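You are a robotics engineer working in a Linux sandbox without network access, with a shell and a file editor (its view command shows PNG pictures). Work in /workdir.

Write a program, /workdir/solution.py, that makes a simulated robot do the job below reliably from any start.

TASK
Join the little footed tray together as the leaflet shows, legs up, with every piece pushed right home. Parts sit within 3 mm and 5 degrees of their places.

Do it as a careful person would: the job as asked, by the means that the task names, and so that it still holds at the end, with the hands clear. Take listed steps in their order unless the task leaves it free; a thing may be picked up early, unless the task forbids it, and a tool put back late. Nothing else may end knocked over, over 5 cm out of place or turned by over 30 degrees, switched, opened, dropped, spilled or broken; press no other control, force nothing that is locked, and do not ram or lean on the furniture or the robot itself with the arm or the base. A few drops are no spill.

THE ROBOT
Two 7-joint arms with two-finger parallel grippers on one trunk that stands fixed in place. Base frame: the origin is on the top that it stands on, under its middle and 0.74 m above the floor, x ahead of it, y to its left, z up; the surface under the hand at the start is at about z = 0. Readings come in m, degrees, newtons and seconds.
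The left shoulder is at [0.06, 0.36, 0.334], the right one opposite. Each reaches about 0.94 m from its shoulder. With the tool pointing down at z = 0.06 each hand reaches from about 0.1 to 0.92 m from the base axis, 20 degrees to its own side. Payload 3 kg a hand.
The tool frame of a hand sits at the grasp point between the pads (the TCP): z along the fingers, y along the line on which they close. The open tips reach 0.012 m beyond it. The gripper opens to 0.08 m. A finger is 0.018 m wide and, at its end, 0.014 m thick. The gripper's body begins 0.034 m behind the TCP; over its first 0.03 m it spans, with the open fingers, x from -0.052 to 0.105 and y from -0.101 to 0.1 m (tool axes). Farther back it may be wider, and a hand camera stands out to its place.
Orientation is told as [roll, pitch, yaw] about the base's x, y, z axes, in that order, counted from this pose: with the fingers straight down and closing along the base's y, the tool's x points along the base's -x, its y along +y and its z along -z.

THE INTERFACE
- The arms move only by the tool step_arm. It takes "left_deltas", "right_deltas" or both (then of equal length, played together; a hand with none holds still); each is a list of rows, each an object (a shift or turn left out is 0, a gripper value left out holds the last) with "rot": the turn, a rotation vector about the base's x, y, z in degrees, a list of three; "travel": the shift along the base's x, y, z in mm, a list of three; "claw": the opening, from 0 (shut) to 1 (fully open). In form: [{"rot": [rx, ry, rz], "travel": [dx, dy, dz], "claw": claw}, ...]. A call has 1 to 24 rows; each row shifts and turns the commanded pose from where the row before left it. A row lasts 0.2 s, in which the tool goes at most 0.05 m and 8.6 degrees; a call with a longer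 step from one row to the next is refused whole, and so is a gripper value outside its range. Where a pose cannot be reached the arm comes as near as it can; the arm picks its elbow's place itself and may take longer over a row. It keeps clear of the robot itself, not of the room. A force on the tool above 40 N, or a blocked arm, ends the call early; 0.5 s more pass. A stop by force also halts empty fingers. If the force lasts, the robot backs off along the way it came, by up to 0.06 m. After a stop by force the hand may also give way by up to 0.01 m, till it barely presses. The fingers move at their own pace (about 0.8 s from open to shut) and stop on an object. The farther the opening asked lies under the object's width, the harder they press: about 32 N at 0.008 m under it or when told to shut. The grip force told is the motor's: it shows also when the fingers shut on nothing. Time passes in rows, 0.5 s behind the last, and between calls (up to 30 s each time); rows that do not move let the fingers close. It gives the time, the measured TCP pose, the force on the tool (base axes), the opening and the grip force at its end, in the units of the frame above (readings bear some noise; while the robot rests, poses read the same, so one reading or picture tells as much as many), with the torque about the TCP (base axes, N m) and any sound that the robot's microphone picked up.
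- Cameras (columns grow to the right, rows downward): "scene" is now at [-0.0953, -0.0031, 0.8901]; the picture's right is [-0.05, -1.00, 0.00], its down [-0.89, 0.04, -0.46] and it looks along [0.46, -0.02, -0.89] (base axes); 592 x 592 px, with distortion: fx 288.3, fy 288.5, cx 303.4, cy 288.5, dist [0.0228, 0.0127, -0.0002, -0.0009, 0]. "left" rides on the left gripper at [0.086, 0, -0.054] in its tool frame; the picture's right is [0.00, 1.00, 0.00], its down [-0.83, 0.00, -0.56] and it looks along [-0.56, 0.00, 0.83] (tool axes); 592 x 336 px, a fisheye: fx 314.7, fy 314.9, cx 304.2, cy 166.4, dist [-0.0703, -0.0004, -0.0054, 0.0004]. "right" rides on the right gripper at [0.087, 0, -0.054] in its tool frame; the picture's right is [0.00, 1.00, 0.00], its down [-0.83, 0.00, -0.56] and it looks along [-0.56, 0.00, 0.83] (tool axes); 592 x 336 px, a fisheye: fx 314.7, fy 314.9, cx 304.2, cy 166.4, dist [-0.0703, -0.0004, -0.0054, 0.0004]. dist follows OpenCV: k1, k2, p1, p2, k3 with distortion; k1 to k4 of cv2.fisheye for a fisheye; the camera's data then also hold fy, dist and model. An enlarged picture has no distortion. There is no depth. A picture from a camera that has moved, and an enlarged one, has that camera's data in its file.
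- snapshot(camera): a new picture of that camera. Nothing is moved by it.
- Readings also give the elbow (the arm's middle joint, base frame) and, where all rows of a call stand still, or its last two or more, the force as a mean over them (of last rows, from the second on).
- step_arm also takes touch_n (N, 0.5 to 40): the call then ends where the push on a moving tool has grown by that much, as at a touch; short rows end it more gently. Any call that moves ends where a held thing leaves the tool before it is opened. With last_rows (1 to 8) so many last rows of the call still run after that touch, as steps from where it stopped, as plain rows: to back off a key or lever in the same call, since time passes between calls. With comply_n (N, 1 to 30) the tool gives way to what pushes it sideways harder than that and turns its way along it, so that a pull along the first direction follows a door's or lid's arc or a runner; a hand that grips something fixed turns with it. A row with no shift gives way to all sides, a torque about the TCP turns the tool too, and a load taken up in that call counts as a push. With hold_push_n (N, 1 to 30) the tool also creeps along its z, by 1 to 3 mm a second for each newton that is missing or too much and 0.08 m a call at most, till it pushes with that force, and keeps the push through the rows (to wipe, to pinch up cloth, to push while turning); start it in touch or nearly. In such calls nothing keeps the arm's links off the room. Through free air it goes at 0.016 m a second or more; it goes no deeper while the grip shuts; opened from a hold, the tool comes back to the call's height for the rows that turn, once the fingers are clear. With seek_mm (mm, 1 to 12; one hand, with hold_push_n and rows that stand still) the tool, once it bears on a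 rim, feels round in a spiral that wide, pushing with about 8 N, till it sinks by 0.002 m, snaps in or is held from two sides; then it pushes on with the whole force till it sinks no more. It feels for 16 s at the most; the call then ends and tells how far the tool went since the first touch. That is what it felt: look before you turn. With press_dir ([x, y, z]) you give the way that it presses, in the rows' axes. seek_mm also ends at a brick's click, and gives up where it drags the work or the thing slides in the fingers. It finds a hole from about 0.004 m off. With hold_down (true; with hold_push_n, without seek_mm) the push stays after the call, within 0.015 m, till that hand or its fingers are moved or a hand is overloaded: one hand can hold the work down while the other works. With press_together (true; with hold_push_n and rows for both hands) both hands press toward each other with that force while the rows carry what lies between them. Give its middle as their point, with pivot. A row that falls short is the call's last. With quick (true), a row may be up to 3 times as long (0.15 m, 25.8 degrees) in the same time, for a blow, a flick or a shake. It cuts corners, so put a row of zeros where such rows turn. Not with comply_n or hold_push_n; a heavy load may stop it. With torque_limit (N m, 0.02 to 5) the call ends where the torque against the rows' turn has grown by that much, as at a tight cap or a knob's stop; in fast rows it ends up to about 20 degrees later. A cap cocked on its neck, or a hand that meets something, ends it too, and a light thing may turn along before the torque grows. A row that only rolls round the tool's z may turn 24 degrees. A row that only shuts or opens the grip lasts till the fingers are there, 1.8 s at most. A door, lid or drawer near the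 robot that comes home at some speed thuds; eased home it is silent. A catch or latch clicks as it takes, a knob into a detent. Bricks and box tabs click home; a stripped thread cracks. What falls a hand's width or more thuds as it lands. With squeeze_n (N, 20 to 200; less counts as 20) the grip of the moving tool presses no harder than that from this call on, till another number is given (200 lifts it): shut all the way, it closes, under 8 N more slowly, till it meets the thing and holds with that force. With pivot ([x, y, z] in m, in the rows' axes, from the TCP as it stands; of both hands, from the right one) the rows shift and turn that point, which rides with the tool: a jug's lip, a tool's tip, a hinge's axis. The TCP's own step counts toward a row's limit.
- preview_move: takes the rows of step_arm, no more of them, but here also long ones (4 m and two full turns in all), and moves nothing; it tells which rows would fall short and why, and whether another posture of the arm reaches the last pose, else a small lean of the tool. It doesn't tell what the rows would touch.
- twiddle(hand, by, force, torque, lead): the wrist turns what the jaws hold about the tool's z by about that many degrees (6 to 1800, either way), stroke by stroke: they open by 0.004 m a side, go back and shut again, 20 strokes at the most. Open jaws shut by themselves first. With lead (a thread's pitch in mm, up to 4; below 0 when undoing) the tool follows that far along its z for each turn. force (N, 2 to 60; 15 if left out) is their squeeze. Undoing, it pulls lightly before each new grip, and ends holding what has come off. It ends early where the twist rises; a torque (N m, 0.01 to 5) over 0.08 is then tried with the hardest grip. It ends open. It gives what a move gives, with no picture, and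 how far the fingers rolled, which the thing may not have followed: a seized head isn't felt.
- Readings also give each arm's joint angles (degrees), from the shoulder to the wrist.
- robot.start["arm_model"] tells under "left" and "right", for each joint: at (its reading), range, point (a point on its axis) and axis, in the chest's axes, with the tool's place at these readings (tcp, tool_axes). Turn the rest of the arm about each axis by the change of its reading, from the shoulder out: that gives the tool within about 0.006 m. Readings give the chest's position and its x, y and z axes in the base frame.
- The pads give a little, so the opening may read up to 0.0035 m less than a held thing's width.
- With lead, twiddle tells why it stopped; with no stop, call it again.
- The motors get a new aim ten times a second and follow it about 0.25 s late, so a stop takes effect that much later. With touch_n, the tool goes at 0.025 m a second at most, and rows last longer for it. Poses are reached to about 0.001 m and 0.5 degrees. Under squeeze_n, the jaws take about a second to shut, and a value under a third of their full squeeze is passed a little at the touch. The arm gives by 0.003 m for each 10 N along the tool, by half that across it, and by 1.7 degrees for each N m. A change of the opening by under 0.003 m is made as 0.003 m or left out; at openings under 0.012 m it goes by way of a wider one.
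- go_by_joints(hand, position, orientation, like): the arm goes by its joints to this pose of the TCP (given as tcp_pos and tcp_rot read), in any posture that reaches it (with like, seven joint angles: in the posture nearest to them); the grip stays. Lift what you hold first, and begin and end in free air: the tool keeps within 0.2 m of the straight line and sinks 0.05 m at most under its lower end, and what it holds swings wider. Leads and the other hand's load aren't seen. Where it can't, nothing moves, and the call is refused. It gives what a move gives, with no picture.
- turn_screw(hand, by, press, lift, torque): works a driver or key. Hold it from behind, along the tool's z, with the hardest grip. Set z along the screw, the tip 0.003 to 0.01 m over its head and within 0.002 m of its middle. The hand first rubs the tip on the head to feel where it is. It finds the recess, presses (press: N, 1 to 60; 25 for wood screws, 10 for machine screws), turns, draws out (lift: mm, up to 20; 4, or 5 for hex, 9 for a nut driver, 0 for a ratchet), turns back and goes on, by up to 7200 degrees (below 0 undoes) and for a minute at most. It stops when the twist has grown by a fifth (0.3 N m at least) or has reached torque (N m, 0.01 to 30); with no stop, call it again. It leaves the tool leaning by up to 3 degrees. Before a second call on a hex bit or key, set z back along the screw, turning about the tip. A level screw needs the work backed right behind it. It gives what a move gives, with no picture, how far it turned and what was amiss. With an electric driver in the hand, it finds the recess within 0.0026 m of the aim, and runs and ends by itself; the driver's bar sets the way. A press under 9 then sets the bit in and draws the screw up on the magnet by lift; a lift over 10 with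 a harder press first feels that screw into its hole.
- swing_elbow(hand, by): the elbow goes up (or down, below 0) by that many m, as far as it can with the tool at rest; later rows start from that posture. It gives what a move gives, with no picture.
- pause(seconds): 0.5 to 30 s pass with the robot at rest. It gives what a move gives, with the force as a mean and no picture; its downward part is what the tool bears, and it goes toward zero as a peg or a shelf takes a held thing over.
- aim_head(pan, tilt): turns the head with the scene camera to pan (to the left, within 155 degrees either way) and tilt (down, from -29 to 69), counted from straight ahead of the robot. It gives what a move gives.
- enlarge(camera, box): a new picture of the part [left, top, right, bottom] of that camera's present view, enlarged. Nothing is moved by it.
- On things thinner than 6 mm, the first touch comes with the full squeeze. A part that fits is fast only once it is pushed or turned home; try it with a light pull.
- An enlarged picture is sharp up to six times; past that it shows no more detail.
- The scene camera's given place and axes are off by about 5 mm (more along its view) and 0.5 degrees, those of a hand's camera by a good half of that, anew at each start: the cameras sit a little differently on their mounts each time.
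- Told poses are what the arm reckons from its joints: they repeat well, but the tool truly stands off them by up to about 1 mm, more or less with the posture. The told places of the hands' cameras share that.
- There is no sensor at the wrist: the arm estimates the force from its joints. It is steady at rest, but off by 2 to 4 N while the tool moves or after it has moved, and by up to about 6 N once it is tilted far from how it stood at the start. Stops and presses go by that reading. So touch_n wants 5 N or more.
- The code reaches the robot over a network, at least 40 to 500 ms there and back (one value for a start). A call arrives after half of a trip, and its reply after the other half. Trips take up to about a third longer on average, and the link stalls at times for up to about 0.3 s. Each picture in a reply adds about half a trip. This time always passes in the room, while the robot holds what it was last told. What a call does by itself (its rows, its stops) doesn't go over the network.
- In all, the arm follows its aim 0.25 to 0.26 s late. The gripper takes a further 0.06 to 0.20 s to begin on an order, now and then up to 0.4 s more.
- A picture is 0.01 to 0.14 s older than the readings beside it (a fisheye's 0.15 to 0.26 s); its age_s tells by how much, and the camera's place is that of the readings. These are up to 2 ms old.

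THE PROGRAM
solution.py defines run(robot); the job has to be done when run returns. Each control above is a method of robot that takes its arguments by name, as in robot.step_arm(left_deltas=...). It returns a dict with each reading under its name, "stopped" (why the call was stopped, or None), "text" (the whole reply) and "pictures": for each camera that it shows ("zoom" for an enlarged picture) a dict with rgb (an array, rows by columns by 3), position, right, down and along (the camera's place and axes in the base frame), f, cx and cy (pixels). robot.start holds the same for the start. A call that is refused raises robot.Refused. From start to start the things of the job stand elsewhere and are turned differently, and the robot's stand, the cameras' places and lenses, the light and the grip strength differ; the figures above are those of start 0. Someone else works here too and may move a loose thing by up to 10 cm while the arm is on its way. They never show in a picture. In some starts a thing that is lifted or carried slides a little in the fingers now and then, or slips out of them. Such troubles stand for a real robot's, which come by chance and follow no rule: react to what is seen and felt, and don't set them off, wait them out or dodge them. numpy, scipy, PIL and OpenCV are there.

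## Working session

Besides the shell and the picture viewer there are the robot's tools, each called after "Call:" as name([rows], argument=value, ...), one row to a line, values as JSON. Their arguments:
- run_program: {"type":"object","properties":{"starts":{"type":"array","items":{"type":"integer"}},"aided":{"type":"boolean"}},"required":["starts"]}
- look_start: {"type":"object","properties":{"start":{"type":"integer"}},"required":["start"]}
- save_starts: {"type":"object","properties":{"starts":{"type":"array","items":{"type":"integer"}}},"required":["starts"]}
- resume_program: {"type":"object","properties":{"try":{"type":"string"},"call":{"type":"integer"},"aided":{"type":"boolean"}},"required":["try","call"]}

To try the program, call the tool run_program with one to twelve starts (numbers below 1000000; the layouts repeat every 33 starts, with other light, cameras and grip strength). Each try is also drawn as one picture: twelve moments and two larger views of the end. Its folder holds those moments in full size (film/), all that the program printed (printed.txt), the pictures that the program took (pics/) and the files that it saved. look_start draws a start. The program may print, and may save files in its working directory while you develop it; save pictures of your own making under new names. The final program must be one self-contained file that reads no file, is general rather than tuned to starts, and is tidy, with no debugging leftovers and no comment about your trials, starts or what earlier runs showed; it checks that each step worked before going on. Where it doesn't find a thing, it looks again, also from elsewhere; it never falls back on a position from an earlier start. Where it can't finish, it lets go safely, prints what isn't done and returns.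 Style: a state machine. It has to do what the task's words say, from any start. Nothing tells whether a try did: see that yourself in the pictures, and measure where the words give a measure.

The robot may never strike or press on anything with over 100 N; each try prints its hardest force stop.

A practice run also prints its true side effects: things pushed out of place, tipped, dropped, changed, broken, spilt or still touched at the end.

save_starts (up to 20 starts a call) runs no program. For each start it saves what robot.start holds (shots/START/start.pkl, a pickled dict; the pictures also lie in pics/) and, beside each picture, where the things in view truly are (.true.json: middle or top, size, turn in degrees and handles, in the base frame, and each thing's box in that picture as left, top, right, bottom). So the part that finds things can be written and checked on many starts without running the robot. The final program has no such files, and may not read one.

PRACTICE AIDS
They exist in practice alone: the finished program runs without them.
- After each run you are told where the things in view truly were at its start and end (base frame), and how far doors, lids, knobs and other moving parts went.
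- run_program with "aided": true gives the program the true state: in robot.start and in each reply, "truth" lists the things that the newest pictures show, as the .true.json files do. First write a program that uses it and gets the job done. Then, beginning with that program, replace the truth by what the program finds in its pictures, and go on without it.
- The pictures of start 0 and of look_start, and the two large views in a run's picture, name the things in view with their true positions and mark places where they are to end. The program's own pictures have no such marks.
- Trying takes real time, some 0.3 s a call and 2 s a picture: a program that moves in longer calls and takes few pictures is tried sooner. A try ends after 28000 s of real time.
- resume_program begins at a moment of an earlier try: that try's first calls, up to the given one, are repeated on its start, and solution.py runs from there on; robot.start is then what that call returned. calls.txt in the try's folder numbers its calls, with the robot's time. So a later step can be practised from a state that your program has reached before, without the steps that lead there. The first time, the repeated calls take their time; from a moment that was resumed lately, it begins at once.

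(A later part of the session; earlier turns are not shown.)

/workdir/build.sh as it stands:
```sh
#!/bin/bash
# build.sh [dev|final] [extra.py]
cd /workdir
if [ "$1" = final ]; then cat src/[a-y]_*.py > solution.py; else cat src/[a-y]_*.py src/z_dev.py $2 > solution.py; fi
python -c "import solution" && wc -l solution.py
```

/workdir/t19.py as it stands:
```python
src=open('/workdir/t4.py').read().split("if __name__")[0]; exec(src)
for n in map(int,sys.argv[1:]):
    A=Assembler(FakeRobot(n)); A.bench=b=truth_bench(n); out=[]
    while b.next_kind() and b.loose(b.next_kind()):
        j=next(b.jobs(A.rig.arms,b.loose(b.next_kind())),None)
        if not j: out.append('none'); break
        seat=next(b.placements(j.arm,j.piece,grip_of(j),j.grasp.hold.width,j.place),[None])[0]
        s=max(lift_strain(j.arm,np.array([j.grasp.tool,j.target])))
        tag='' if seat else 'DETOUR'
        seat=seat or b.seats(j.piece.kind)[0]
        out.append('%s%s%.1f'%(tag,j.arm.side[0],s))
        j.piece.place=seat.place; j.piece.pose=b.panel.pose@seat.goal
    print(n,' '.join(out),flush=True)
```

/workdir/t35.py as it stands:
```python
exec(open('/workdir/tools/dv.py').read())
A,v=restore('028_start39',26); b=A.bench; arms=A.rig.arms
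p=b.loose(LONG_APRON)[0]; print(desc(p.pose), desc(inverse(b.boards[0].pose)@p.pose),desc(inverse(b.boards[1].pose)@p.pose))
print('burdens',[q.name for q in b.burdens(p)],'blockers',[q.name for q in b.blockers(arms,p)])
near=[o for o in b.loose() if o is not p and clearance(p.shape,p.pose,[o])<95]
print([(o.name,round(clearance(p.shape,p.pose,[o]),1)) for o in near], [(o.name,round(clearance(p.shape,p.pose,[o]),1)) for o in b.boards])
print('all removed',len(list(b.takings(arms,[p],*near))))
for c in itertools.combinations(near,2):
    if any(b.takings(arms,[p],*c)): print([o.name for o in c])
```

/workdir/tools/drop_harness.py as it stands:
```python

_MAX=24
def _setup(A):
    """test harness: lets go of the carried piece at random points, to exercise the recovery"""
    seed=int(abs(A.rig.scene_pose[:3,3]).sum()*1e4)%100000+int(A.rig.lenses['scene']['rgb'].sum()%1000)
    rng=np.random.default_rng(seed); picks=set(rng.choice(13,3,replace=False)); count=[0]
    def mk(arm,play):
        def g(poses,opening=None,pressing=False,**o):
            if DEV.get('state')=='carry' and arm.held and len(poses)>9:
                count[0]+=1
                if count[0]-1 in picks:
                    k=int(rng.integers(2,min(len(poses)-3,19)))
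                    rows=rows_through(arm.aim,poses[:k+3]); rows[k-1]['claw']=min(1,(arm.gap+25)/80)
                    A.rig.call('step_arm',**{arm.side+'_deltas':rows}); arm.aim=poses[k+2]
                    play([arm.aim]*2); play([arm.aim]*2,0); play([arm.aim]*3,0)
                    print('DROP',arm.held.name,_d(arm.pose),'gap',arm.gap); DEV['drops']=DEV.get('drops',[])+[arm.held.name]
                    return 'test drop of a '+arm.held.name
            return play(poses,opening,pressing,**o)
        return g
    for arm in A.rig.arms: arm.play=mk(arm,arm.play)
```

```bash
cd /workdir && (timeout 550 python t19.py 0 2 8 14 15 21 23 24 26 > /tmp/a.txt &) ; timeout 500 python tools/mc.py 0 90 > /tmp/mc.txt; cat /tmp/a.txt; awk '{print $2}' /tmp/mc.txt | sort | uniq -c; grep NONE /tmp/mc.txt; python t35.py
```

```text
0 r0.0 l0.0 r0.0 l0.0 l0.0 r0.0 r0.0 l0.0 r0.0 l0.0 l0.4 r0.5
2 r0.0 l0.0 l0.0 r0.0 r0.0 l0.0 l0.0 r0.0 r0.0 l0.0 r0.1 r0.0
8 l0.0
14 l0.2
15 r0.0 l0.0 l0.0 r0.0 r0.0 l0.0 r0.0 l0.0 r0.0 l0.6 l0.0 r0.0
21 l0.0
23 l0.0 l0.2 l0.0 l0.6 l0.0 l0.0 l0.0 l0.2 l0.0 l0.0 l0.0 l0.0
24 r0.1 l1.1 r0.2 DETOURl0.2 r0.0 l0.3 r0.4 l0.4 r0.3 l0.6 l0.5 l0.9
26 r0.0 l0.0 l0.0 r0.0 r0.0 l0.0 r0.0 l0.0 l0.0 l0.2 l0.2 r0.3
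      1 blocker
     58 direct
      2 drag
     25 handover
[561.9 231.3  12.5] rpy [-90.08  -0.07 -86.03] [ 0.1 -9.8 12.8] rpy [ -90.05    0.07 -178.19] [600.1  40.   12.2] rpy [ -90.06   -0.07 -172.95]
burdens [] blockers ['short apron', 'leg']
[('short apron', np.float64(57.0)), ('leg', np.float64(8.1)), ('leg', np.float64(2.5)), ('stretcher', np.float64(48.9))] [('board', np.float64(-1.0)), ('board', 100.0)]
all removed 3
['short apron', 'leg']
```

```bash
cd /workdir && ./build.sh dev tools/drop_harness.py
```

```text
2138 solution.py
```

Call:
run_program(starts=[46,47,48,49,50,51,52,54,56,57], aided=true)

```text
start 46: the program ran to its end; ended at 1250 s after 649 calls; force stops 0; side effects: none; picture: runs/029_start46/film.png
truly, at the start (base frame, m): footed tray panel middle [0.577, 0.052, 0.01], turned -87.0 degrees; square leg middle [0.584, -0.153, 0.07], turned 85.0 degrees; square leg middle [0.544, 0.255, 0.07], turned 85.0 degrees; square leg middle [0.567, -0.353, 0.07], turned 85.0 degrees; square leg middle [0.562, 0.454, 0.07], turned 85.0 degrees; long apron middle [0.628, -0.257, 0.028], turned 85.0 degrees; short apron middle [0.685, -0.262, 0.028], turned 85.0 degrees; long stretcher middle [0.519, -0.248, 0.022], turned 85.0 degrees; foot runner middle [0.416, -0.293, 0.013], turned -83.0 degrees; long apron middle [0.606, 0.349, 0.028], turned 85.0 degrees; short apron middle [0.663, 0.344, 0.028], turned 85.0 degrees; long stretcher middle [0.496, 0.359, 0.022], turned 85.0 degrees; foot runner middle [0.436, 0.365, 0.023], turned 85.0 degrees; first footed tray board middle [0.573, -0.253, 0.009], turned 85.0 degrees; second footed tray board middle [0.551, 0.354, 0.009], turned 85.0 degrees; footed tray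 leaflet middle [0.243, 0.042, 0.133], turned 88.0 degrees
truly, at the end (base frame, m): footed tray panel middle [0.577, 0.053, 0.01], turned -87.0 degrees; square leg middle [0.652, -0.047, 0.072], turned 93.0 degrees; square leg middle [0.503, 0.152, 0.072], turned 93.0 degrees; square leg middle [0.512, -0.054, 0.072], turned 3.0 degrees; square leg middle [0.642, 0.159, 0.072], turned -177.0 degrees; long apron middle [0.508, 0.049, 0.032], turned 93.0 degrees; short apron middle [0.583, -0.05, 0.032], turned -177.0 degrees; long stretcher middle [0.508, 0.049, 0.081], turned 93.0 degrees; foot runner middle [0.582, -0.05, 0.127], turned 3.0 degrees; long apron middle [0.647, 0.056, 0.032], turned 93.0 degrees; short apron middle [0.573, 0.156, 0.032], turned 3.0 degrees; long stretcher middle [0.647, 0.056, 0.081], turned 93.0 degrees; foot runner middle [0.573, 0.155, 0.127], turned -177.0 degrees
Setback: the right arm was stopped: test drop of a leg.
Setback: the left arm was stopped: test drop of a leg.
Setback: the right arm was stopped: test drop of a stretcher.
The tray is joined.
865 heard: thud

start 47: the program ran to its end; ended at 1256 s after 634 calls; force stops 0; side effects: none; picture: runs/029_start47/film.png
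truly, at the start (base frame, m): footed tray panel middle [0.523, 0.077, 0.01], turned -41.0 degrees; square leg middle [0.352, -0.089, 0.07], turned 48.0 degrees; square leg middle [0.668, 0.188, 0.07], turned 50.0 degrees; square leg middle [0.219, -0.238, 0.07], turned 48.0 degrees; square leg middle [0.795, 0.343, 0.07], turned 50.0 degrees; long apron middle [0.325, -0.199, 0.028], turned 48.0 degrees; short apron middle [0.368, -0.236, 0.028], turned 48.0 degrees; long stretcher middle [0.243, -0.126, 0.022], turned 48.0 degrees; foot runner middle [0.185, -0.089, 0.023], turned -126.0 degrees; long apron middle [0.772, 0.232, 0.028], turned 50.0 degrees; short apron middle [0.816, 0.196, 0.028], turned 50.0 degrees; long stretcher middle [0.688, 0.302, 0.022], turned 50.0 degrees; foot runner middle [0.641, 0.341, 0.023], turned 50.0 degrees; footed tray leaflet middle [0.332, 0.389, 0.133], turned 49.0 degrees; second footed tray board middle [0.73, 0.267, 0.009], turned 50.0 degrees; first footed tray board middle [0.284, -0.162, 0.009], turned 48.0 degrees
truly, at the end (base frame, m): footed tray panel middle [0.523, 0.077, 0.01], turned -41.0 degrees; square leg middle [0.4, 0.092, 0.072], turned 139.0 degrees; square leg middle [0.492, 0.198, 0.072], turned 139.0 degrees; square leg middle [0.555, -0.043, 0.072], turned 139.0 degrees; square leg middle [0.647, 0.062, 0.072], turned 49.0 degrees; long apron middle [0.477, 0.025, 0.032], turned 139.0 degrees; short apron middle [0.445, 0.145, 0.032], turned 49.0 degrees; long stretcher middle [0.477, 0.025, 0.081], turned 139.0 degrees; foot runner middle [0.446, 0.145, 0.127], turned -131.0 degrees; long apron middle [0.569, 0.129, 0.032], turned -41.0 degrees; short apron middle [0.601, 0.009, 0.032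], turned 49.0 degrees; long stretcher middle [0.569, 0.13, 0.081], turned -41.0 degrees; foot runner middle [0.601, 0.009, 0.127], turned 49.0 degrees
Setback: the left arm was stopped: test drop of a long apron.
Setback: the left arm was stopped: test drop of a leg.
Setback: the left arm was stopped: test drop of a leg.
The tray is joined.
148 heard: thud

start 48: the program ran to its end; ended at 1104 s after 618 calls; force stops 0; side effects: none; picture: runs/029_start48/film.png
truly, at the start (base frame, m): footed tray panel middle [0.573, 0.021, 0.01], turned -94.0 degrees; square leg middle [0.584, -0.197, 0.07], turned 88.0 degrees; square leg middle [0.571, 0.259, 0.07], turned 93.0 degrees; square leg middle [0.578, -0.397, 0.07], turned 88.0 degrees; square leg middle [0.559, 0.459, 0.07], turned 93.0 degrees; long apron middle [0.634, -0.299, 0.028], turned 88.0 degrees; short apron middle [0.691, -0.3, 0.028], turned 88.0 degrees; long stretcher middle [0.524, -0.295, 0.022], turned 88.0 degrees; foot runner middle [0.463, -0.293, 0.023], turned 88.0 degrees; long apron middle [0.618, 0.362, 0.028], turned 93.0 degrees; short apron middle [0.674, 0.365, 0.028], turned 93.0 degrees; long stretcher middle [0.508, 0.356, 0.022], turned 93.0 degrees; foot runner middle [0.476, 0.351, 0.019], turned -85.0 degrees; first footed tray board middle [0.579, -0.297, 0.009], turned 88.0 degrees; second footed tray board middle [0.563, 0.359, 0.009], turned 93.0 degrees
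truly, at the end (base frame, m): footed tray panel middle [0.574, 0.021, 0.01], turned -94.0 degrees; square leg middle [0.498, -0.077, 0.072], turned -3.0 degrees; square leg middle [0.651, 0.12, 0.072], turned 86.0 degrees; square leg middle [0.638, -0.085, 0.072], turned 87.0 degrees; square leg middle [0.511, 0.129, 0.072], turned 86.0 degrees; long apron middle [0.644, 0.017, 0.032], turned 87.0 degrees; short apron middle [0.568, -0.081, 0.032], turned -4.0 degrees; long stretcher middle [0.644, 0.018, 0.081], turned 86.0 degrees; foot runner middle [0.568, -0.081, 0.127], turned -4.0 degrees; long apron middle [0.505, 0.026, 0.032], turned 86.0 degrees; short apron middle [0.581, 0.124, 0.032], turned 176.0 degrees; long stretcher middle [0.504, 0.026, 0.081], turned 86.0 degrees; foot runner middle [0.581, 0.125, 0.127], turned -4.0 degrees
Setback: the right arm was stopped: test drop of a leg.
Setback: the left arm was stopped: test drop of a leg.
Setback: the right arm was stopped: test drop of a leg.
The tray is joined.

start 49: the program ran to its end; ended at 1285 s after 688 calls; force stops 0; side effects: none; picture: runs/029_start49/film.png
truly, at the start (base frame, m): footed tray panel middle [0.556, 0.03, 0.01], turned 169.0 degrees; square leg middle [0.58, -0.193, 0.07], turned 92.0 degrees; square leg middle [0.552, 0.255, 0.07], turned 86.0 degrees; square leg middle [0.586, -0.393, 0.07], turned 92.0 degrees; square leg middle [0.565, 0.454, 0.07], turned 86.0 degrees; long apron middle [0.636, -0.291, 0.028], turned 92.0 degrees; short apron middle [0.693, -0.289, 0.028], turned 92.0 degrees; long stretcher middle [0.526, -0.294, 0.022], turned 92.0 degrees; foot runner middle [0.465, -0.296, 0.023], turned 92.0 degrees; long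 apron middle [0.611, 0.351, 0.028], turned 86.0 degrees; short apron middle [0.668, 0.348, 0.028], turned 86.0 degrees; long stretcher middle [0.501, 0.358, 0.022], turned 86.0 degrees; foot runner middle [0.414, 0.273, 0.015], turned 112.0 degrees; first footed tray board middle [0.581, -0.293, 0.009], turned 92.0 degrees; second footed tray board middle [0.556, 0.355, 0.009], turned 86.0 degrees; footed tray leaflet middle [0.234, 0.075, 0.133], turned 92.0 degrees
truly, at the end (base frame, m): footed tray panel middle [0.557, 0.03, 0.01], turned 169.0 degrees; square leg middle [0.442, -0.018, 0.072], turned 79.0 degrees; square leg middle [0.672, 0.079, 0.072], turned 79.0 degrees; square leg middle [0.644, -0.059, 0.072], turned 79.0 degrees; square leg middle [0.47, 0.119, 0.072], turned 79.0 degrees; long apron middle [0.543, -0.038, 0.032], turned -11.0 degrees; short apron middle [0.658, 0.01, 0.032], turned 79.0 degrees; long stretcher middle [0.544, -0.038, 0.081], turned 169.0 degrees; foot runner middle [0.658, 0.01, 0.127], turned 79.0 degrees; long apron middle [0.571, 0.099, 0.032], turned -12.0 degrees; short apron middle [0.456, 0.051, 0.032], turned 78.0 degrees; long stretcher middle [0.571, 0.099, 0.081], turned 169.0 degrees; foot runner middle [0.456, 0.05, 0.127], turned 79.0 degrees
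Setback: the left arm was stopped: test drop of a long apron.
Setback: the right arm was stopped: test drop of a short apron.
Setback: the right arm was stopped: test drop of a foot runner.
The tray is joined.
107 heard: thud
396 heard: thud
1083 heard: thud

start 50: the program ran to its end; ended at 1754 s after 948 calls; force stops 0; side effects: none; picture: runs/029_start50/film.png
truly, at the start (base frame, m): footed tray panel middle [0.538, 0.006, 0.01], turned 7.0 degrees; square leg middle [0.566, -0.194, 0.07], turned 95.0 degrees; square leg middle [0.581, 0.208, 0.07], turned 97.0 degrees; square leg middle [0.584, -0.393, 0.07], turned 95.0 degrees; square leg middle [0.556, 0.406, 0.07], turned 97.0 degrees; long apron middle [0.628, -0.288, 0.028], turned 95.0 degrees; short apron middle [0.685, -0.283, 0.028], turned 95.0 degrees; long stretcher middle [0.518, -0.299, 0.022], turned 95.0 degrees; foot runner middle [0.422, -0.387, 0.013], turned 120.0 degrees; long apron middle [0.621, 0.314, 0.028], turned 97.0 degrees; short apron middle [0.678, 0.321, 0.028], turned 97.0 degrees; long stretcher middle [0.512, 0.3, 0.022], turned 97.0 degrees; foot runner middle [0.414, 0.307, 0.018], turned 69.0 degrees; second footed tray board middle [0.567, 0.307, 0.009], turned 97.0 degrees; first footed tray board middle [0.573, -0.293, 0.009], turned 95.0 degrees; footed tray leaflet middle [0.201, -0.006, 0.133], turned 87.0 degrees
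truly, at the end (base frame, m): footed tray panel middle [0.538, 0.006, 0.01], turned 7.0 degrees; square leg middle [0.649, -0.05, 0.072], turned 97.0 degrees; square leg middle [0.427, 0.063, 0.072], turned 7.0 degrees; square leg middle [0.445, -0.076, 0.072], turned 7.0 degrees; square leg middle [0.632, 0.088, 0.072], turned 97.0 degrees; long apron middle [0.547, -0.063, 0.032], turned 7.0 degrees; short apron middle [0.436, -0.007, 0.032], turned 97.0 degrees; long stretcher middle [0.547, -0.063, 0.081], turned 7.0 degrees; foot runner middle [0.436, -0.006, 0.127], turned 97.0 degrees; long apron middle [0.529, 0.076, 0.032], turned -173.0 degrees; short apron middle [0.64, 0.019, 0.032], turned 97.0 degrees; long stretcher middle [0.53, 0.076, 0.081], turned -173.0 degrees; foot runner middle [0.641, 0.019, 0.127], turned 97.0 degrees
Setback: the right arm was stopped: test drop of a long apron.
Setback: the right arm was stopped: stopped in row 7 (right hand): the held thing left the
Setback: the left arm was stopped: test drop of a leg.
Setback: a joined long apron is not where it was.
Setback: the right arm was stopped: test drop of a leg.
The tray is joined.
97 heard: thud
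354 heard: thud
898 heard: thud

start 51: the program ran to its end; ended at 1371 s after 658 calls; force stops 0; side effects: none; picture: runs/029_start51/film.png
truly, at the start (base frame, m): footed tray panel middle [0.542, -0.035, 0.01], turned -4.0 degrees; square leg middle [0.557, -0.249, 0.07], turned 88.0 degrees; square leg middle [0.567, 0.149, 0.07], turned 91.0 degrees; square leg middle [0.55, -0.449, 0.07], turned 88.0 degrees; square leg middle [0.565, 0.349, 0.07], turned 91.0 degrees; long apron middle [0.607, -0.351, 0.028], turned 88.0 degrees; short apron middle [0.664, -0.353, 0.028], turned 88.0 degrees; long stretcher middle [0.497, -0.347, 0.022], turned 88.0 degrees; foot runner middle [0.436, -0.345, 0.023], turned 88.0 degrees; long apron middle [0.619, 0.25, 0.028], turned 91.0 degrees; short apron middle [0.676, 0.25, 0.028], turned 91.0 degrees; long stretcher middle [0.509, 0.248, 0.022], turned 91.0 degrees; foot runner middle [0.431, 0.369, 0.015], turned 78.0 degrees; first footed tray board middle [0.552, -0.349, 0.009], turned 88.0 degrees; second footed tray board middle [0.564, 0.249, 0.009], turned 91.0 degrees
truly, at the end (base frame, m): footed tray panel middle [0.542, -0.035, 0.01], turned -3.0 degrees; square leg middle [0.436, -0.099, 0.072], turned 86.0 degrees; square leg middle [0.65, 0.028, 0.072], turned 86.0 degrees; square leg middle [0.641, -0.111, 0.072], turned 86.0 degrees; square leg middle [0.444, 0.041, 0.072], turned 86.0 degrees; long apron middle [0.538, -0.105, 0.032], turned -4.0 degrees; short apron middle [0.645, -0.041, 0.032], turned 86.0 degrees; long stretcher middle [0.539, -0.105, 0.081], turned -4.0 degrees; foot runner middle [0.646, -0.041, 0.127], turned 86.0 degrees; long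 apron middle [0.547, 0.034, 0.032], turned 176.0 degrees; short apron middle [0.44, -0.029, 0.032], turned 86.0 degrees; long stretcher middle [0.547, 0.034, 0.081], turned 177.0 degrees; foot runner middle [0.44, -0.029, 0.127], turned 87.0 degrees
Setback: the right arm was stopped: test drop of a long apron.
Setback: the right arm was stopped: test drop of a long apron.
Setback: the left arm was stopped: test drop of a long apron.
The tray is joined.
216 heard: thud
351 heard: thud
471 heard: thud

start 52: the program ran to its end; ended at 1174 s after 658 calls; force stops 0; side effects: none; picture: runs/029_start52/film.png
truly, at the start (base frame, m): footed tray panel middle [0.548, 0.04, 0.01], turned 161.0 degrees; square leg middle [0.549, -0.192, 0.07], turned 98.0 degrees; square leg middle [0.543, 0.252, 0.07], turned 85.0 degrees; square leg middle [0.577, -0.39, 0.07], turned 98.0 degrees; square leg middle [0.562, 0.451, 0.07], turned 85.0 degrees; long apron middle [0.615, -0.284, 0.028], turned 98.0 degrees; short apron middle [0.672, -0.276, 0.028], turned 98.0 degrees; long stretcher middle [0.507, -0.299, 0.022], turned 98.0 degrees; foot runner middle [0.446, -0.308, 0.023], turned 98.0 degrees; long apron middle [0.605, 0.346, 0.028], turned 85.0 degrees; short apron middle [0.662, 0.341, 0.028], turned 85.0 degrees; long stretcher middle [0.496, 0.356, 0.022], turned 85.0 degrees; foot runner middle [0.404, 0.407, 0.013], turned -102.0 degrees; second footed tray board middle [0.551, 0.351, 0.009], turned 85.0 degrees; first footed tray board middle [0.561, -0.292, 0.009], turned 98.0 degrees
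truly, at the end (base frame, m): footed tray panel middle [0.549, 0.041, 0.01], turned 161.0 degrees; square leg middle [0.429, 0.007, 0.072], turned 72.0 degrees; square leg middle [0.474, 0.14, 0.072], turned -109.0 degrees; square leg middle [0.624, -0.059, 0.072], turned 71.0 degrees; square leg middle [0.669, 0.074, 0.072], turned -109.0 degrees; long apron middle [0.527, -0.026, 0.032], turned 161.0 degrees; short apron middle [0.647, 0.008, 0.032], turned 71.0 degrees; long stretcher middle [0.527, -0.025, 0.081], turned 161.0 degrees; foot runner middle [0.647, 0.008, 0.127], turned 71.0 degrees; long apron middle [0.571, 0.107, 0.032], turned 161.0 degrees; short apron middle [0.451, 0.073, 0.032], turned 71.0 degrees; long stretcher middle [0.571, 0.106, 0.081], turned 161.0 degrees; foot runner middle [0.451, 0.073, 0.127], turned -109.0 degrees
Setback: the left arm was stopped: test drop of a leg.
Setback: the right arm was stopped: test drop of a leg.
Setback: the left arm was stopped: test drop of a leg.
Setback: the leg does not come up freely.
The tray is joined.

start 54: the program ran to its end; ended at 1266 s after 706 calls; force stops 0; side effects: none; picture: runs/029_start54/film.png
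truly, at the start (base frame, m): footed tray panel middle [0.475, 0.051, 0.01], turned -38.0 degrees; square leg middle [0.312, -0.095, 0.07], turned 52.0 degrees; square leg middle [0.622, 0.208, 0.07], turned 38.0 degrees; square leg middle [0.188, -0.252, 0.07], turned 52.0 degrees; square leg middle [0.78, 0.329, 0.07], turned 38.0 degrees; long apron middle [0.292, -0.206, 0.028], turned 52.0 degrees; short apron middle [0.337, -0.241, 0.028], turned 52.0 degrees; long stretcher middle [0.205, -0.138, 0.022], turned 52.0 degrees; foot runner middle [0.185, -0.064, 0.023], turned -119.0 degrees; long apron middle [0.733, 0.226, 0.028], turned 38.0 degrees; short apron middle [0.768, 0.181, 0.028], turned 38.0 degrees; long stretcher middle [0.666, 0.314, 0.022], turned 38.0 degrees; foot runner middle [0.639, 0.404, 0.017], turned -122.0 degrees; footed tray leaflet middle [0.329, 0.373, 0.133], turned 49.0 degrees; second footed tray board middle [0.7, 0.27, 0.009], turned 38.0 degrees
truly, at the end (base frame, m): footed tray panel middle [0.474, 0.051, 0.01], turned -38.0 degrees; square leg middle [0.512, -0.068, 0.072], turned -128.0 degrees; square leg middle [0.437, 0.169, 0.072], turned 52.0 degrees; square leg middle [0.351, 0.059, 0.072], turned 52.0 degrees; square leg middle [0.599, 0.042, 0.072], turned 52.0 degrees; long apron middle [0.431, -0.004, 0.032], turned 142.0 degrees; short apron middle [0.394, 0.114, 0.032], turned 52.0 degrees; long stretcher middle [0.432, -0.005, 0.081], turned 142.0 degrees; foot runner middle [0.394, 0.114, 0.127], turned -128.0 degrees; long apron middle [0.518, 0.106, 0.032], turned -38.0 degrees; short apron middle [0.556, -0.013, 0.032], turned 52.0 degrees; long stretcher middle [0.518, 0.105, 0.081], turned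 -38.0 degrees; foot runner middle [0.556, -0.013, 0.127], turned -128.0 degrees
Setback: the left arm was stopped: test drop of a leg.
Setback: the right arm was stopped: test drop of a leg.
Setback: the left arm was stopped: test drop of a leg.
The tray is joined.

start 56: the program ran to its end; ended at 1134 s after 658 calls; force stops 0; side effects: none; picture: runs/029_start56/film.png
truly, at the start (base frame, m): footed tray panel middle [0.47, 0.078, 0.01], turned 49.0 degrees; square leg middle [0.34, -0.109, 0.07], turned 46.0 degrees; square leg middle [0.655, 0.197, 0.07], turned 49.0 degrees; square leg middle [0.201, -0.253, 0.07], turned 46.0 degrees; square leg middle [0.785, 0.349, 0.07], turned 49.0 degrees; long apron middle [0.309, -0.218, 0.028], turned 46.0 degrees; short apron middle [0.35, -0.257, 0.028], turned 46.0 degrees; long stretcher middle [0.23, -0.141, 0.022], turned 46.0 degrees; foot runner middle [0.186, -0.099, 0.023], turned 46.0 degrees; long apron middle [0.76, 0.239, 0.028], turned 49.0 degrees; short apron middle [0.803, 0.202, 0.028], turned 49.0 degrees; long stretcher middle [0.677, 0.31, 0.022], turned 49.0 degrees; foot runner middle [0.619, 0.399, 0.013], turned -153.0 degrees; first footed tray board middle [0.269, -0.179, 0.009], turned 46.0 degrees
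truly, at the end (base frame, m): footed tray panel middle [0.47, 0.078, 0.01], turned 49.0 degrees; square leg middle [0.349, 0.046, 0.072], turned 139.0 degrees; square leg middle [0.485, 0.202, 0.072], turned -131.0 degrees; square leg middle [0.455, -0.045, 0.072], turned 139.0 degrees; square leg middle [0.59, 0.11, 0.072], turned 49.0 degrees; long apron middle [0.417, 0.125, 0.032], turned 49.0 degrees; short apron middle [0.402, 0.0, 0.032], turned 139.0 degrees; long stretcher middle [0.417, 0.124, 0.081], turned 49.0 degrees; foot runner middle [0.403, 0.001, 0.127], turned 139.0 degrees; long apron middle [0.523, 0.033, 0.032], turned 49.0 degrees; short apron middle [0.537, 0.157, 0.032], turned -41.0 degrees; long stretcher middle [0.523, 0.033, 0.081], turned 49.0 degrees; foot runner middle [0.538, 0.156, 0.127], turned -41.0 degrees
Setback: the left arm was stopped: test drop of a leg.
Setback: the left arm was stopped: test drop of a leg.
Setback: the left arm was stopped: test drop of a leg.
The tray is joined.
414 heard: thud

start 57: the program ran to its end; ended at 2715 s after 1521 calls; force stops 1, the hardest at 52 N; side effects: none; picture: runs/029_start57/film.png
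truly, at the start (base frame, m): footed tray panel middle [0.271, 0.226, 0.01], turned 87.0 degrees; square leg middle [0.268, 0.03, 0.07], turned 91.0 degrees; square leg middle [0.261, 0.45, 0.07], turned 82.0 degrees; square leg middle [0.273, -0.17, 0.07], turned 91.0 degrees; square leg middle [0.288, 0.648, 0.07], turned 82.0 degrees; long apron middle [0.324, -0.069, 0.028], turned 91.0 degrees; short apron middle [0.381, -0.068, 0.028], turned 91.0 degrees; long stretcher middle [0.214, -0.072, 0.022], turned 91.0 degrees; foot runner middle [0.156, -0.193, 0.017], turned -97.0 degrees; long apron middle [0.327, 0.542, 0.028], turned 82.0 degrees; short apron middle [0.384, 0.534, 0.028], turned 82.0 degrees; long stretcher middle [0.218, 0.557, 0.022], turned 82.0 degrees; foot runner middle [0.154, 0.582, 0.023], turned 94.0 degrees; second footed tray board middle [0.273, 0.549, 0.009], turned 82.0 degrees; first footed tray board middle [0.269, -0.07, 0.009], turned 91.0 degrees
truly, at the end (base frame, m): footed tray panel middle [0.273, 0.227, 0.01], turned 87.0 degrees; square leg middle [0.281, -0.07, 0.069], turned 70.0 degrees; square leg middle [0.197, 0.128, 0.072], turned -3.0 degrees; square leg middle [0.337, 0.12, 0.072], turned 87.0 degrees; square leg middle [0.348, 0.326, 0.072], turned 87.0 degrees; long apron middle [0.343, 0.224, 0.032], turned -93.0 degrees; short apron middle [0.278, 0.33, 0.032], turned 177.0 degrees; long stretcher middle [0.215, -0.074, 0.022], turned 92.0 degrees; foot runner middle [0.156, -0.193, 0.017], turned -97.0 degrees; long apron middle [0.203, 0.231, 0.032], turned 87.0 degrees; short apron middle [0.267, 0.124, 0.032], turned -3.0 degrees; long stretcher middle [0.218, 0.557, 0.022], turned 82.0 degrees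; foot runner middle [0.154, 0.582, 0.023], turned 94.0 degrees
Setback: the right arm was stopped: test drop of a long apron.
Setback: the left arm was stopped: stopped in row 4 (left hand): the held thing left the t
Setback: the long apron does not look home.
Setback: the left arm was stopped: stopped in row 20 (left hand): the held thing left the 
Setback: the left arm was stopped: stopped in row 5 (left hand): the held thing left the t
Not joined: 1 x leg, 2 x stretcher, 2 x foot runner
1081 heard: thud
```

```bash
cd /workdir; grep -n "Setback\|DROP\|Joined\|^\[drag\|^\[set_down\|^\[hand_over\|^\[approach\|unreach\|preview" runs/029_start57/log.txt | cut -c1-190 | head -120
```

```text
68:[approach] t=78 cpu=31 right long apron cost 0.00 open 28 place 0
78:DROP long apron [236.3 171.4 199.7] [179.9  -0.2 -92.3] gap 0.0
79:Setback: the right arm was stopped: test drop of a long apron.
116:[approach] t=141 cpu=41 right long apron cost 1.00 open 53 place None
126:[hand_over] t=167 cpu=41 
240:Setback: the left arm was stopped: stopped in row 4 (left hand): the held thing left the tool; the commanded pose is now the measured one.
280:[approach] t=290 cpu=53 right long apron cost 0.10 open 53 place None
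290:[hand_over] t=311 cpu=53 
345:Setback: the long apron does not look home.
380:[approach] t=432 cpu=61 right long apron cost 0.00 open 28 place 1
450:Joined a long apron.
453:   preview: right hand would fall short: row 7 (row 7: the arm would meet the other arm; short by 0.03 m and 2.0 degrees; no clear posture reaches the last pose from here; it does with t
454:   unreachable right [array([532.,  79., 321.,   0.,   0., -49.])] [0.]
479:[approach] t=516 cpu=66 left long apron cost 0.15 open 28 place None
489:[hand_over] t=534 cpu=67 
490:[set_down] t=534 cpu=67 
492:Setback: the left arm was stopped: stopped in row 20 (left hand): the held thing left the tool; the commanded pose is now the measured one.
528:   preview: right hand would fall short: row 7 (row 7: the arm would meet the other arm; short by 0.034 m and 2.0 degrees; no clear posture reaches the last pose from here; it does with 
529:   unreachable right [array([532.,  79., 320.,   0.,   0., -49.])] [0.]
554:[approach] t=601 cpu=79 right long apron cost 0.00 open 28 place 0
593:Joined a long apron.
596:   preview: right hand would fall short: row 7 (row 7: the arm would meet the other arm; short by 0.034 m and 2.0 degrees; no clear posture reaches the last pose from here; it does with 
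597:   unreachable right [array([532.,  79., 321.,   0.,   0., -49.])] [0.]
624:   preview: right hand would fall short: row 10 (row 10: the arm would meet the other arm; short by 0.178 m and 0.0 degrees; another posture of the arm reaches the last pose)
625:   unreachable right [array([433.,  42., 155.,   0.,   0.,  49.]), array([433.,  42.,  32.,   0.,   0.,  49.]), array([433.,  42., 220.,   0.,   0.,  49.]), array([724.,  72., 220.,  -0.
626:   preview: right hand would fall short: row 9 (row 9: the arm would meet the other arm; short by 0.012 m and 2.0 degrees; another posture of the arm reaches the last pose)
627:   unreachable right [array([433.,  42., 155.,   0.,   0.,  49.]), array([433.,  42.,  32.,   0.,   0.,  49.]), array([433.,  42., 220.,   0.,   0.,  49.]), array([723.,  73., 220.,   0.
628:   preview: right hand would fall short: row 9, 10 (row 9: the arm would meet the other arm; short by 0.026 m and 5.0 degrees; no clear posture reaches the last pose from here; it does w
629:   unreachable right [array([419.,  40., 155.,   0.,   0.,  52.]), array([419.,  40.,  32.,   0.,   0.,  52.]), array([419.,  40., 220.,   0.,   0.,  52.]), array([718.,  74., 220.,   0.
630:[approach] t=682 cpu=82 right short apron cost 0.15 open 28 place 0
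640:   preview: right hand would fall short: row 6, 7, 8 (row 6: the arm would meet the other arm; short by 0.005 m and 0.0 degrees; no clear posture reaches the last pose from here; it does
641:   unreachable right [array([419.,  40., 400.,  -0.,   0.,  52.]), array([718.,  74., 400.,  -0.,   0., -77.]), array([718.,  74., 155.,  -0.,   0., -77.]), array([718.,  74.,  37.,  -0.
643:Setback: the right arm was stopped: stopped in row 3 (right hand): the held thing left the tool; the commanded pose is now the measured one.
681:   preview: right hand would fall short: row 3 (row 3: the arm would meet the other arm; short by 0.038 m and 19.0 degrees; no clear posture reaches the last pose from here; it does with
682:   unreachable right [array([532.,  79., 321.,   0.,   0., -49.])] [0.]
706:[approach] t=744 cpu=92 right short apron cost 0.00 open 28 place 0
745:Joined a short apron.
748:[approach] t=804 cpu=93 left short apron cost 0.40 open 28 place 1
787:Joined a short apron.
790:   preview: right hand would fall short: row 7 (row 7: the arm would meet the other arm; short by 0.033 m and 2.0 degrees; no clear posture reaches the last pose from here; it does with 
791:   unreachable right [array([532.,  79., 320.,   0.,   0., -49.])] [0.]
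823:[approach] t=883 cpu=97 right leg cost 0.00 open 36 place 2
833:DROP leg [212.  108.8 179.6] [180.   -0.5 -92. ] gap 0.0
834:Setback: the right arm was stopped: test drop of a leg.
840:   preview: right hand would fall short: row 2 (row 2: the arm would meet the other arm; short by 0.037 m and 15.0 degrees; no clear posture reaches the last pose from here; it does with
841:   unreachable right [array([643.,  73., 313.,   0.,   0., 182.])] [0.3]
875:   preview: right hand would fall short: row 7 (row 7: the arm would meet the other arm; short by 0.032 m and 2.0 degrees; no clear posture reaches the last pose from here; it does with 
876:   unreachable right [array([532.,  79., 321.,   0.,   0., -49.])] [0.]
906:[approach] t=970 cpu=105 left leg cost 0.00 open 36 place 3
945:Joined a leg.
947:   preview: right hand would fall short: row 13, 14, 15, 16, 17, 18, 19, 20 (row 13: the arm would meet the other arm; short by 0.176 m and 0.0 degrees; another posture of the arm reache
948:   unreachable right [array([430., -58., 435.,   0.,   0.,   0.]), array([799.,  76., 435.,   3., -30.,   6.]), array([799.,  76., 166.,   3., -30.,   6.]), array([834.,  76., 105.,   3.
949:   preview: right hand would fall short: row 13, 14, 15, 16, 17 (row 13: the arm would meet the other arm; short by 0.176 m and 0.0 degrees; another posture of the arm reaches the last p
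950:   unreachable right [array([430., -58., 435.,   0.,   0.,   0.]), array([799.,  76., 435.,   3., -30.,   6.]), array([799.,  76., 166.,   3., -30.,   6.]), array([834.,  76., 105.,   3.
951:   preview: right hand would fall short: row 11, 12, 13, 14, 15, 16, 17 (row 11: the arm would meet the other arm; short by 0.125 m and 0.0 degrees; no clear posture reaches the last pos
952:   unreachable right [array([816.,  76., 355.,   2., -15.,   6.]), array([816.,  76., 173.,   2., -15.,   6.]), array([834.,  76., 105.,   2., -15.,   6.]), array([834.,  76., 220.,   2.
953:   preview: right hand would fall short: row 11, 12, 13, 14, 15, 16 (row 11: the arm would meet the other arm; short by 0.125 m and 0.0 degrees; another posture of the arm reaches the la
954:   unreachable right [array([816.,  76., 355.,   2., -15.,   6.]), array([816.,  76., 173.,   2., -15.,   6.]), array([834.,  76., 105.,   2., -15.,   6.]), array([834.,  76., 220.,   2.
955:[approach] t=1015 cpu=108 left leg cost 0.20 open 36 place 1
994:Joined a leg.
996:   preview: right hand would fall short: row 13, 14, 15, 16, 17, 18 (row 13: the arm would meet the other arm; short by 0.165 m and 0.0 degrees; another posture of the arm reaches the la
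997:   unreachable right [array([430., -58., 435.,   0.,   0.,   0.]), array([799.,  76., 435.,   3., -30.,   6.]), array([799.,  76., 166.,   3., -30.,   6.]), array([834.,  76., 105.,   3.
998:   preview: right hand would fall short: row 11, 12, 13, 14, 15, 16, 17 (row 11: the arm would meet the other arm; short by 0.125 m and 0.0 degrees; no clear posture reaches the last pos
999:   unreachable right [array([816.,  76., 355.,   2., -15.,   6.]), array([816.,  76., 173.,   2., -15.,   6.]), array([834.,  76., 105.,   2., -15.,   6.]), array([834.,  76., 220.,   2.
1000:   preview: right hand would fall short: row 11, 12, 13, 14, 15, 16 (row 11: the arm would meet the other arm; short by 0.125 m and 0.0 degrees; another posture of the arm reaches the l
1001:   unreachable right [array([816.,  76., 355.,   2., -15.,   6.]), array([816.,  76., 173.,   2., -15.,   6.]), array([834.,  76., 105.,   2., -15.,   6.]), array([834.,  76., 220.,   2
1002:   preview: right hand would fall short: row 11, 12, 13, 14, 15, 16, 17 (row 11: the arm would meet the other arm; short by 0.024 m and 0.0 degrees; another posture of the arm reaches t
1003:   unreachable right [array([430., -58., 435.,   0.,   0.,   0.]), array([785.,  76., 435.,   5., -45.,   7.]), array([785.,  76., 155.,   5., -45.,   7.]), array([834.,  76., 105.,   5
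1004:   preview: right hand would fall short: row 11, 12, 13, 14, 15, 16, 17, 18, 19, 20 (row 11: the arm would meet the other arm; short by 0.174 m and 0.0 degrees; no clear posture reaches
1005:   unreachable right [array([430., -58., 435.,   0.,   0.,   0.]), array([799.,  76., 435.,   3., -30., 186.]), array([799.,  76., 166.,   3., -30., 186.]), array([834.,  76., 105.,   3
1006:   preview: right hand would fall short: row 13, 14, 15, 16, 17, 18, 19, 20 (row 13: the arm would meet the other arm; short by 0.174 m and 0.0 degrees; another posture of the arm reach
1007:   unreachable right [array([430., -58., 435.,   0.,   0.,   0.]), array([799.,  76., 435.,   3., -30., 186.]), array([799.,  76., 166.,   3., -30., 186.]), array([834.,  76., 105.,   3
1008:   preview: right hand would fall short: row 11, 12, 13, 14, 15, 16, 17, 18, 19, 20 (row 11: the arm would meet the other arm; short by 0.125 m and 0.0 degrees; another posture of the a
1009:   unreachable right [array([816.,  76., 355.,   2., -15., 186.]), array([816.,  76., 173.,   2., -15., 186.]), array([834.,  76., 105.,   2., -15., 186.]), array([834.,  76., 220.,   2
1010:   preview: right hand would fall short: row 11, 12, 13, 14, 15, 16, 17 (row 11: the arm would meet the other arm; short by 0.125 m and 0.0 degrees; another posture of the arm reaches t
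1011:   unreachable right [array([816.,  76., 355.,   2., -15., 186.]), array([816.,  76., 173.,   2., -15., 186.]), array([834.,  76., 105.,   2., -15., 186.]), array([834.,  76., 220.,   2
1012:   preview: right hand would fall short: row 10, 11, 12, 13, 14, 15, 16 (row 10: the arm is stretched; short by 0.111 m and 8.0 degrees; no clear posture reaches the last pose from here
1013:   unreachable right [array([834.,  76., 175.,   0.,   0.,   6.]), array([834.,  76., 105.,   0.,   0.,   6.]), array([834.,  76., 220.,   0.,   0.,   6.]), array([709.,  78., 220.,   0
1014:   preview: right hand would fall short: row 10, 11, 12, 13, 14, 15 (row 10: the arm is stretched; short by 0.111 m and 8.0 degrees; another posture of the arm reaches the last pose)
1015:   unreachable right [array([834.,  76., 175.,   0.,   0.,   6.]), array([834.,  76., 105.,   0.,   0.,   6.]), array([834.,  76., 220.,   0.,   0.,   6.]), array([506.,  74., 220.,   0
1016:   preview: right hand would fall short: row 10, 11, 12, 13, 14 (row 10: the arm is stretched; short by 0.111 m and 13.0 degrees; no clear posture reaches the last pose from here; it do
1017:   unreachable right [array([834.,  76., 175.,   0.,   0.,  96.]), array([834.,  76., 105.,   0.,   0.,  96.]), array([834.,  76., 220.,   0.,   0.,  96.]), array([709.,  78., 220.,  -0
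1018:   preview: right hand would fall short: row 10, 11, 12, 13, 14, 15, 16 (row 10: the arm is stretched; short by 0.111 m and 13.0 degrees; another posture of the arm reaches the last pos
1019:   unreachable right [array([834.,  76., 175.,   0.,   0.,  96.]), array([834.,  76., 105.,   0.,   0.,  96.]), array([834.,  76., 220.,   0.,   0.,  96.]), array([506.,  74., 220.,   0
1020:   preview: right hand would fall short: row 9, 10, 11, 12, 13, 14, 15, 16, 17, 18, 19 (row 9: the arm would meet the other arm; short by 0.229 m and 0.0 degrees; another posture of the
1021:   unreachable right [array([430., -58., 435.,   0.,   0.,   0.]), array([785.,  76., 435.,   5., -45., 187.]), array([785.,  76., 155.,   5., -45., 187.]), array([834.,  76., 105.,   5
1022:   preview: right hand would fall short: row 9, 10, 11, 12, 13, 14, 15, 16, 17, 18, 19 (row 9: the arm would meet the other arm; short by 0.229 m and 0.0 degrees; another posture of the
1023:   unreachable right [array([430., -58., 435.,   0.,   0.,   0.]), array([785.,  76., 435.,   5., -45., 187.]), array([785.,  76., 155.,   5., -45., 187.]), array([834.,  76., 105.,   5
1024:   preview: right hand would fall short: row 9, 10, 11, 12, 13, 14, 15, 16, 17, 18, 19, 20 (row 9: the arm is stretched; short by 0.144 m and 4.0 degrees; no clear posture reaches the l
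1025:   unreachable right [array([834.,  76., 395.,   0.,   0., -84.]), array([834.,  76., 175.,   0.,   0., -84.]), array([834.,  76., 105.,   0.,   0., -84.]), array([834.,  76., 220.,   0
1026:   preview: right hand would fall short: row 9, 10, 11, 12, 13, 14, 15, 16, 17, 18 (row 9: the arm is stretched; short by 0.144 m and 4.0 degrees; another posture of the arm reaches the
1027:   unreachable right [array([834.,  76., 395.,   0.,   0., -84.]), array([834.,  76., 175.,   0.,   0., -84.]), array([834.,  76., 105.,   0.,   0., -84.]), array([834.,  76., 220.,   0
1028:   preview: right hand would fall short: row 10, 11, 12, 13, 14, 15, 16 (row 10: the arm would meet the other arm; short by 0.107 m and 17.0 degrees; no clear posture reaches the last p
1029:   unreachable right [array([834.,  76., 175.,   0.,   0., 186.]), array([834.,  76., 105.,   0.,   0., 186.]), array([834.,  76., 220.,   0.,   0., 186.]), array([709.,  78., 220.,  -0
1030:   preview: right hand would fall short: row 10, 11, 12, 13, 14, 15, 16, 17, 18 (row 10: the arm would meet the other arm; short by 0.107 m and 17.0 degrees; another posture of the arm 
1031:   unreachable right [array([834.,  76., 175.,   0.,   0., 186.]), array([834.,  76., 105.,   0.,   0., 186.]), array([834.,  76., 220.,   0.,   0., 186.]), array([506.,  74., 220.,   0
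1032:   preview: right hand would fall short: row 10, 11, 12, 13, 14 (row 10: the arm is stretched; short by 0.172 m and 20.0 degrees; no clear posture reaches the last pose from here; it do
1033:   unreachable right [array([836.,  75., 173.,  15.,   2.,  97.]), array([834.,  76., 105.,  15.,   2.,  96.]), array([834.,  76., 220.,  15.,   2.,  96.]), array([709.,  78., 220.,  15
1034:   preview: right hand would fall short: row 10, 11, 12, 13 (row 10: the arm is stretched; short by 0.172 m and 20.0 degrees; another posture of the arm reaches the last pose)
1035:   unreachable right [array([836.,  75., 173.,  15.,   2.,  97.]), array([834.,  76., 105.,  15.,   2.,  96.]), array([834.,  76., 220.,  15.,   2.,  96.]), array([506.,  74., 220.,   3
1036:   preview: right hand would fall short: row 10, 11, 12, 13, 14, 15, 16 (row 10: the arm is stretched; short by 0.162 m and 5.0 degrees; another posture of the arm reaches the last pose
1037:   unreachable right [array([836.,  75., 173.,  15.,   2., -83.]), array([834.,  76., 105.,  15.,   2., -84.]), array([834.,  76., 220.,  15.,   2., -84.]), array([506.,  74., 220.,  -3
1038:   preview: right hand would fall short: row 10, 11, 12, 13, 14, 15, 16, 17, 18, 19 (row 10: the arm is stretched; short by 0.162 m and 5.0 degrees; another posture of the arm reaches t
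1039:   unreachable right [array([836.,  75., 173.,  15.,   2., -83.]), array([834.,  76., 105.,  15.,   2., -84.]), array([834.,  76., 220.,  15.,   2., -84.]), array([506.,  74., 220., -14
1040:   preview: right hand would fall short: row 9, 10, 11, 12, 13 (row 9: the arm is stretched; short by 0.024 m and 3.0 degrees; another posture of the arm reaches the last pose)
1041:   unreachable right [array([838.,  74., 166.,  30.,   4.,  99.]), array([834.,  76., 105.,  30.,   3.,  96.]), array([834.,  76., 220.,  30.,   3.,  96.]), array([506.,  74., 220.,   7
1042:[approach] t=1057 cpu=113 left leg cost 0.30 open 36 place 2
1053:DROP leg [268.7 211.3 239.9] [-179.7  -45.3  111.4] gap 0.0
1054:Setback: the left arm was stopped: test drop of a leg.
1110:   preview: right hand would fall short: row 7 (row 7: the arm would meet the other arm; short by 0.028 m and 2.0 degrees; no clear posture reaches the last pose from here; it does with
1111:   unreachable right [array([532.,  79., 321.,   0.,   0., -49.])] [0.]
1147:[approach] t=1157 cpu=126 right leg cost 0.10 open 36 place 2
1186:Joined a leg.
1189:[drag] t=1215 cpu=133 left leg cost 0.00 open 0 place None
1283:[approach] t=1313 cpu=141 left leg cost 0.50 open 42 place None
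1294:[hand_over] t=1330 cpu=141 
1311:   preview: right hand would fall short: row 6, 7 (row 6: the arm would meet the other arm; short by 0.026 m and 7.0 degrees; no clear posture reaches the last pose from here; it does w
1312:   unreachable right [array([652.,  41., 260.,  21., -49.,  24.]), array([709.,  78., 260.,  15.,   2.,  99.]), array([709.,  78., 155.,  15.,   2.,  99.]), array([709.,  78., 107.,  15
1313:[hand_over] t=1363 cpu=142 
1314:[set_down] t=1363 cpu=142 
```

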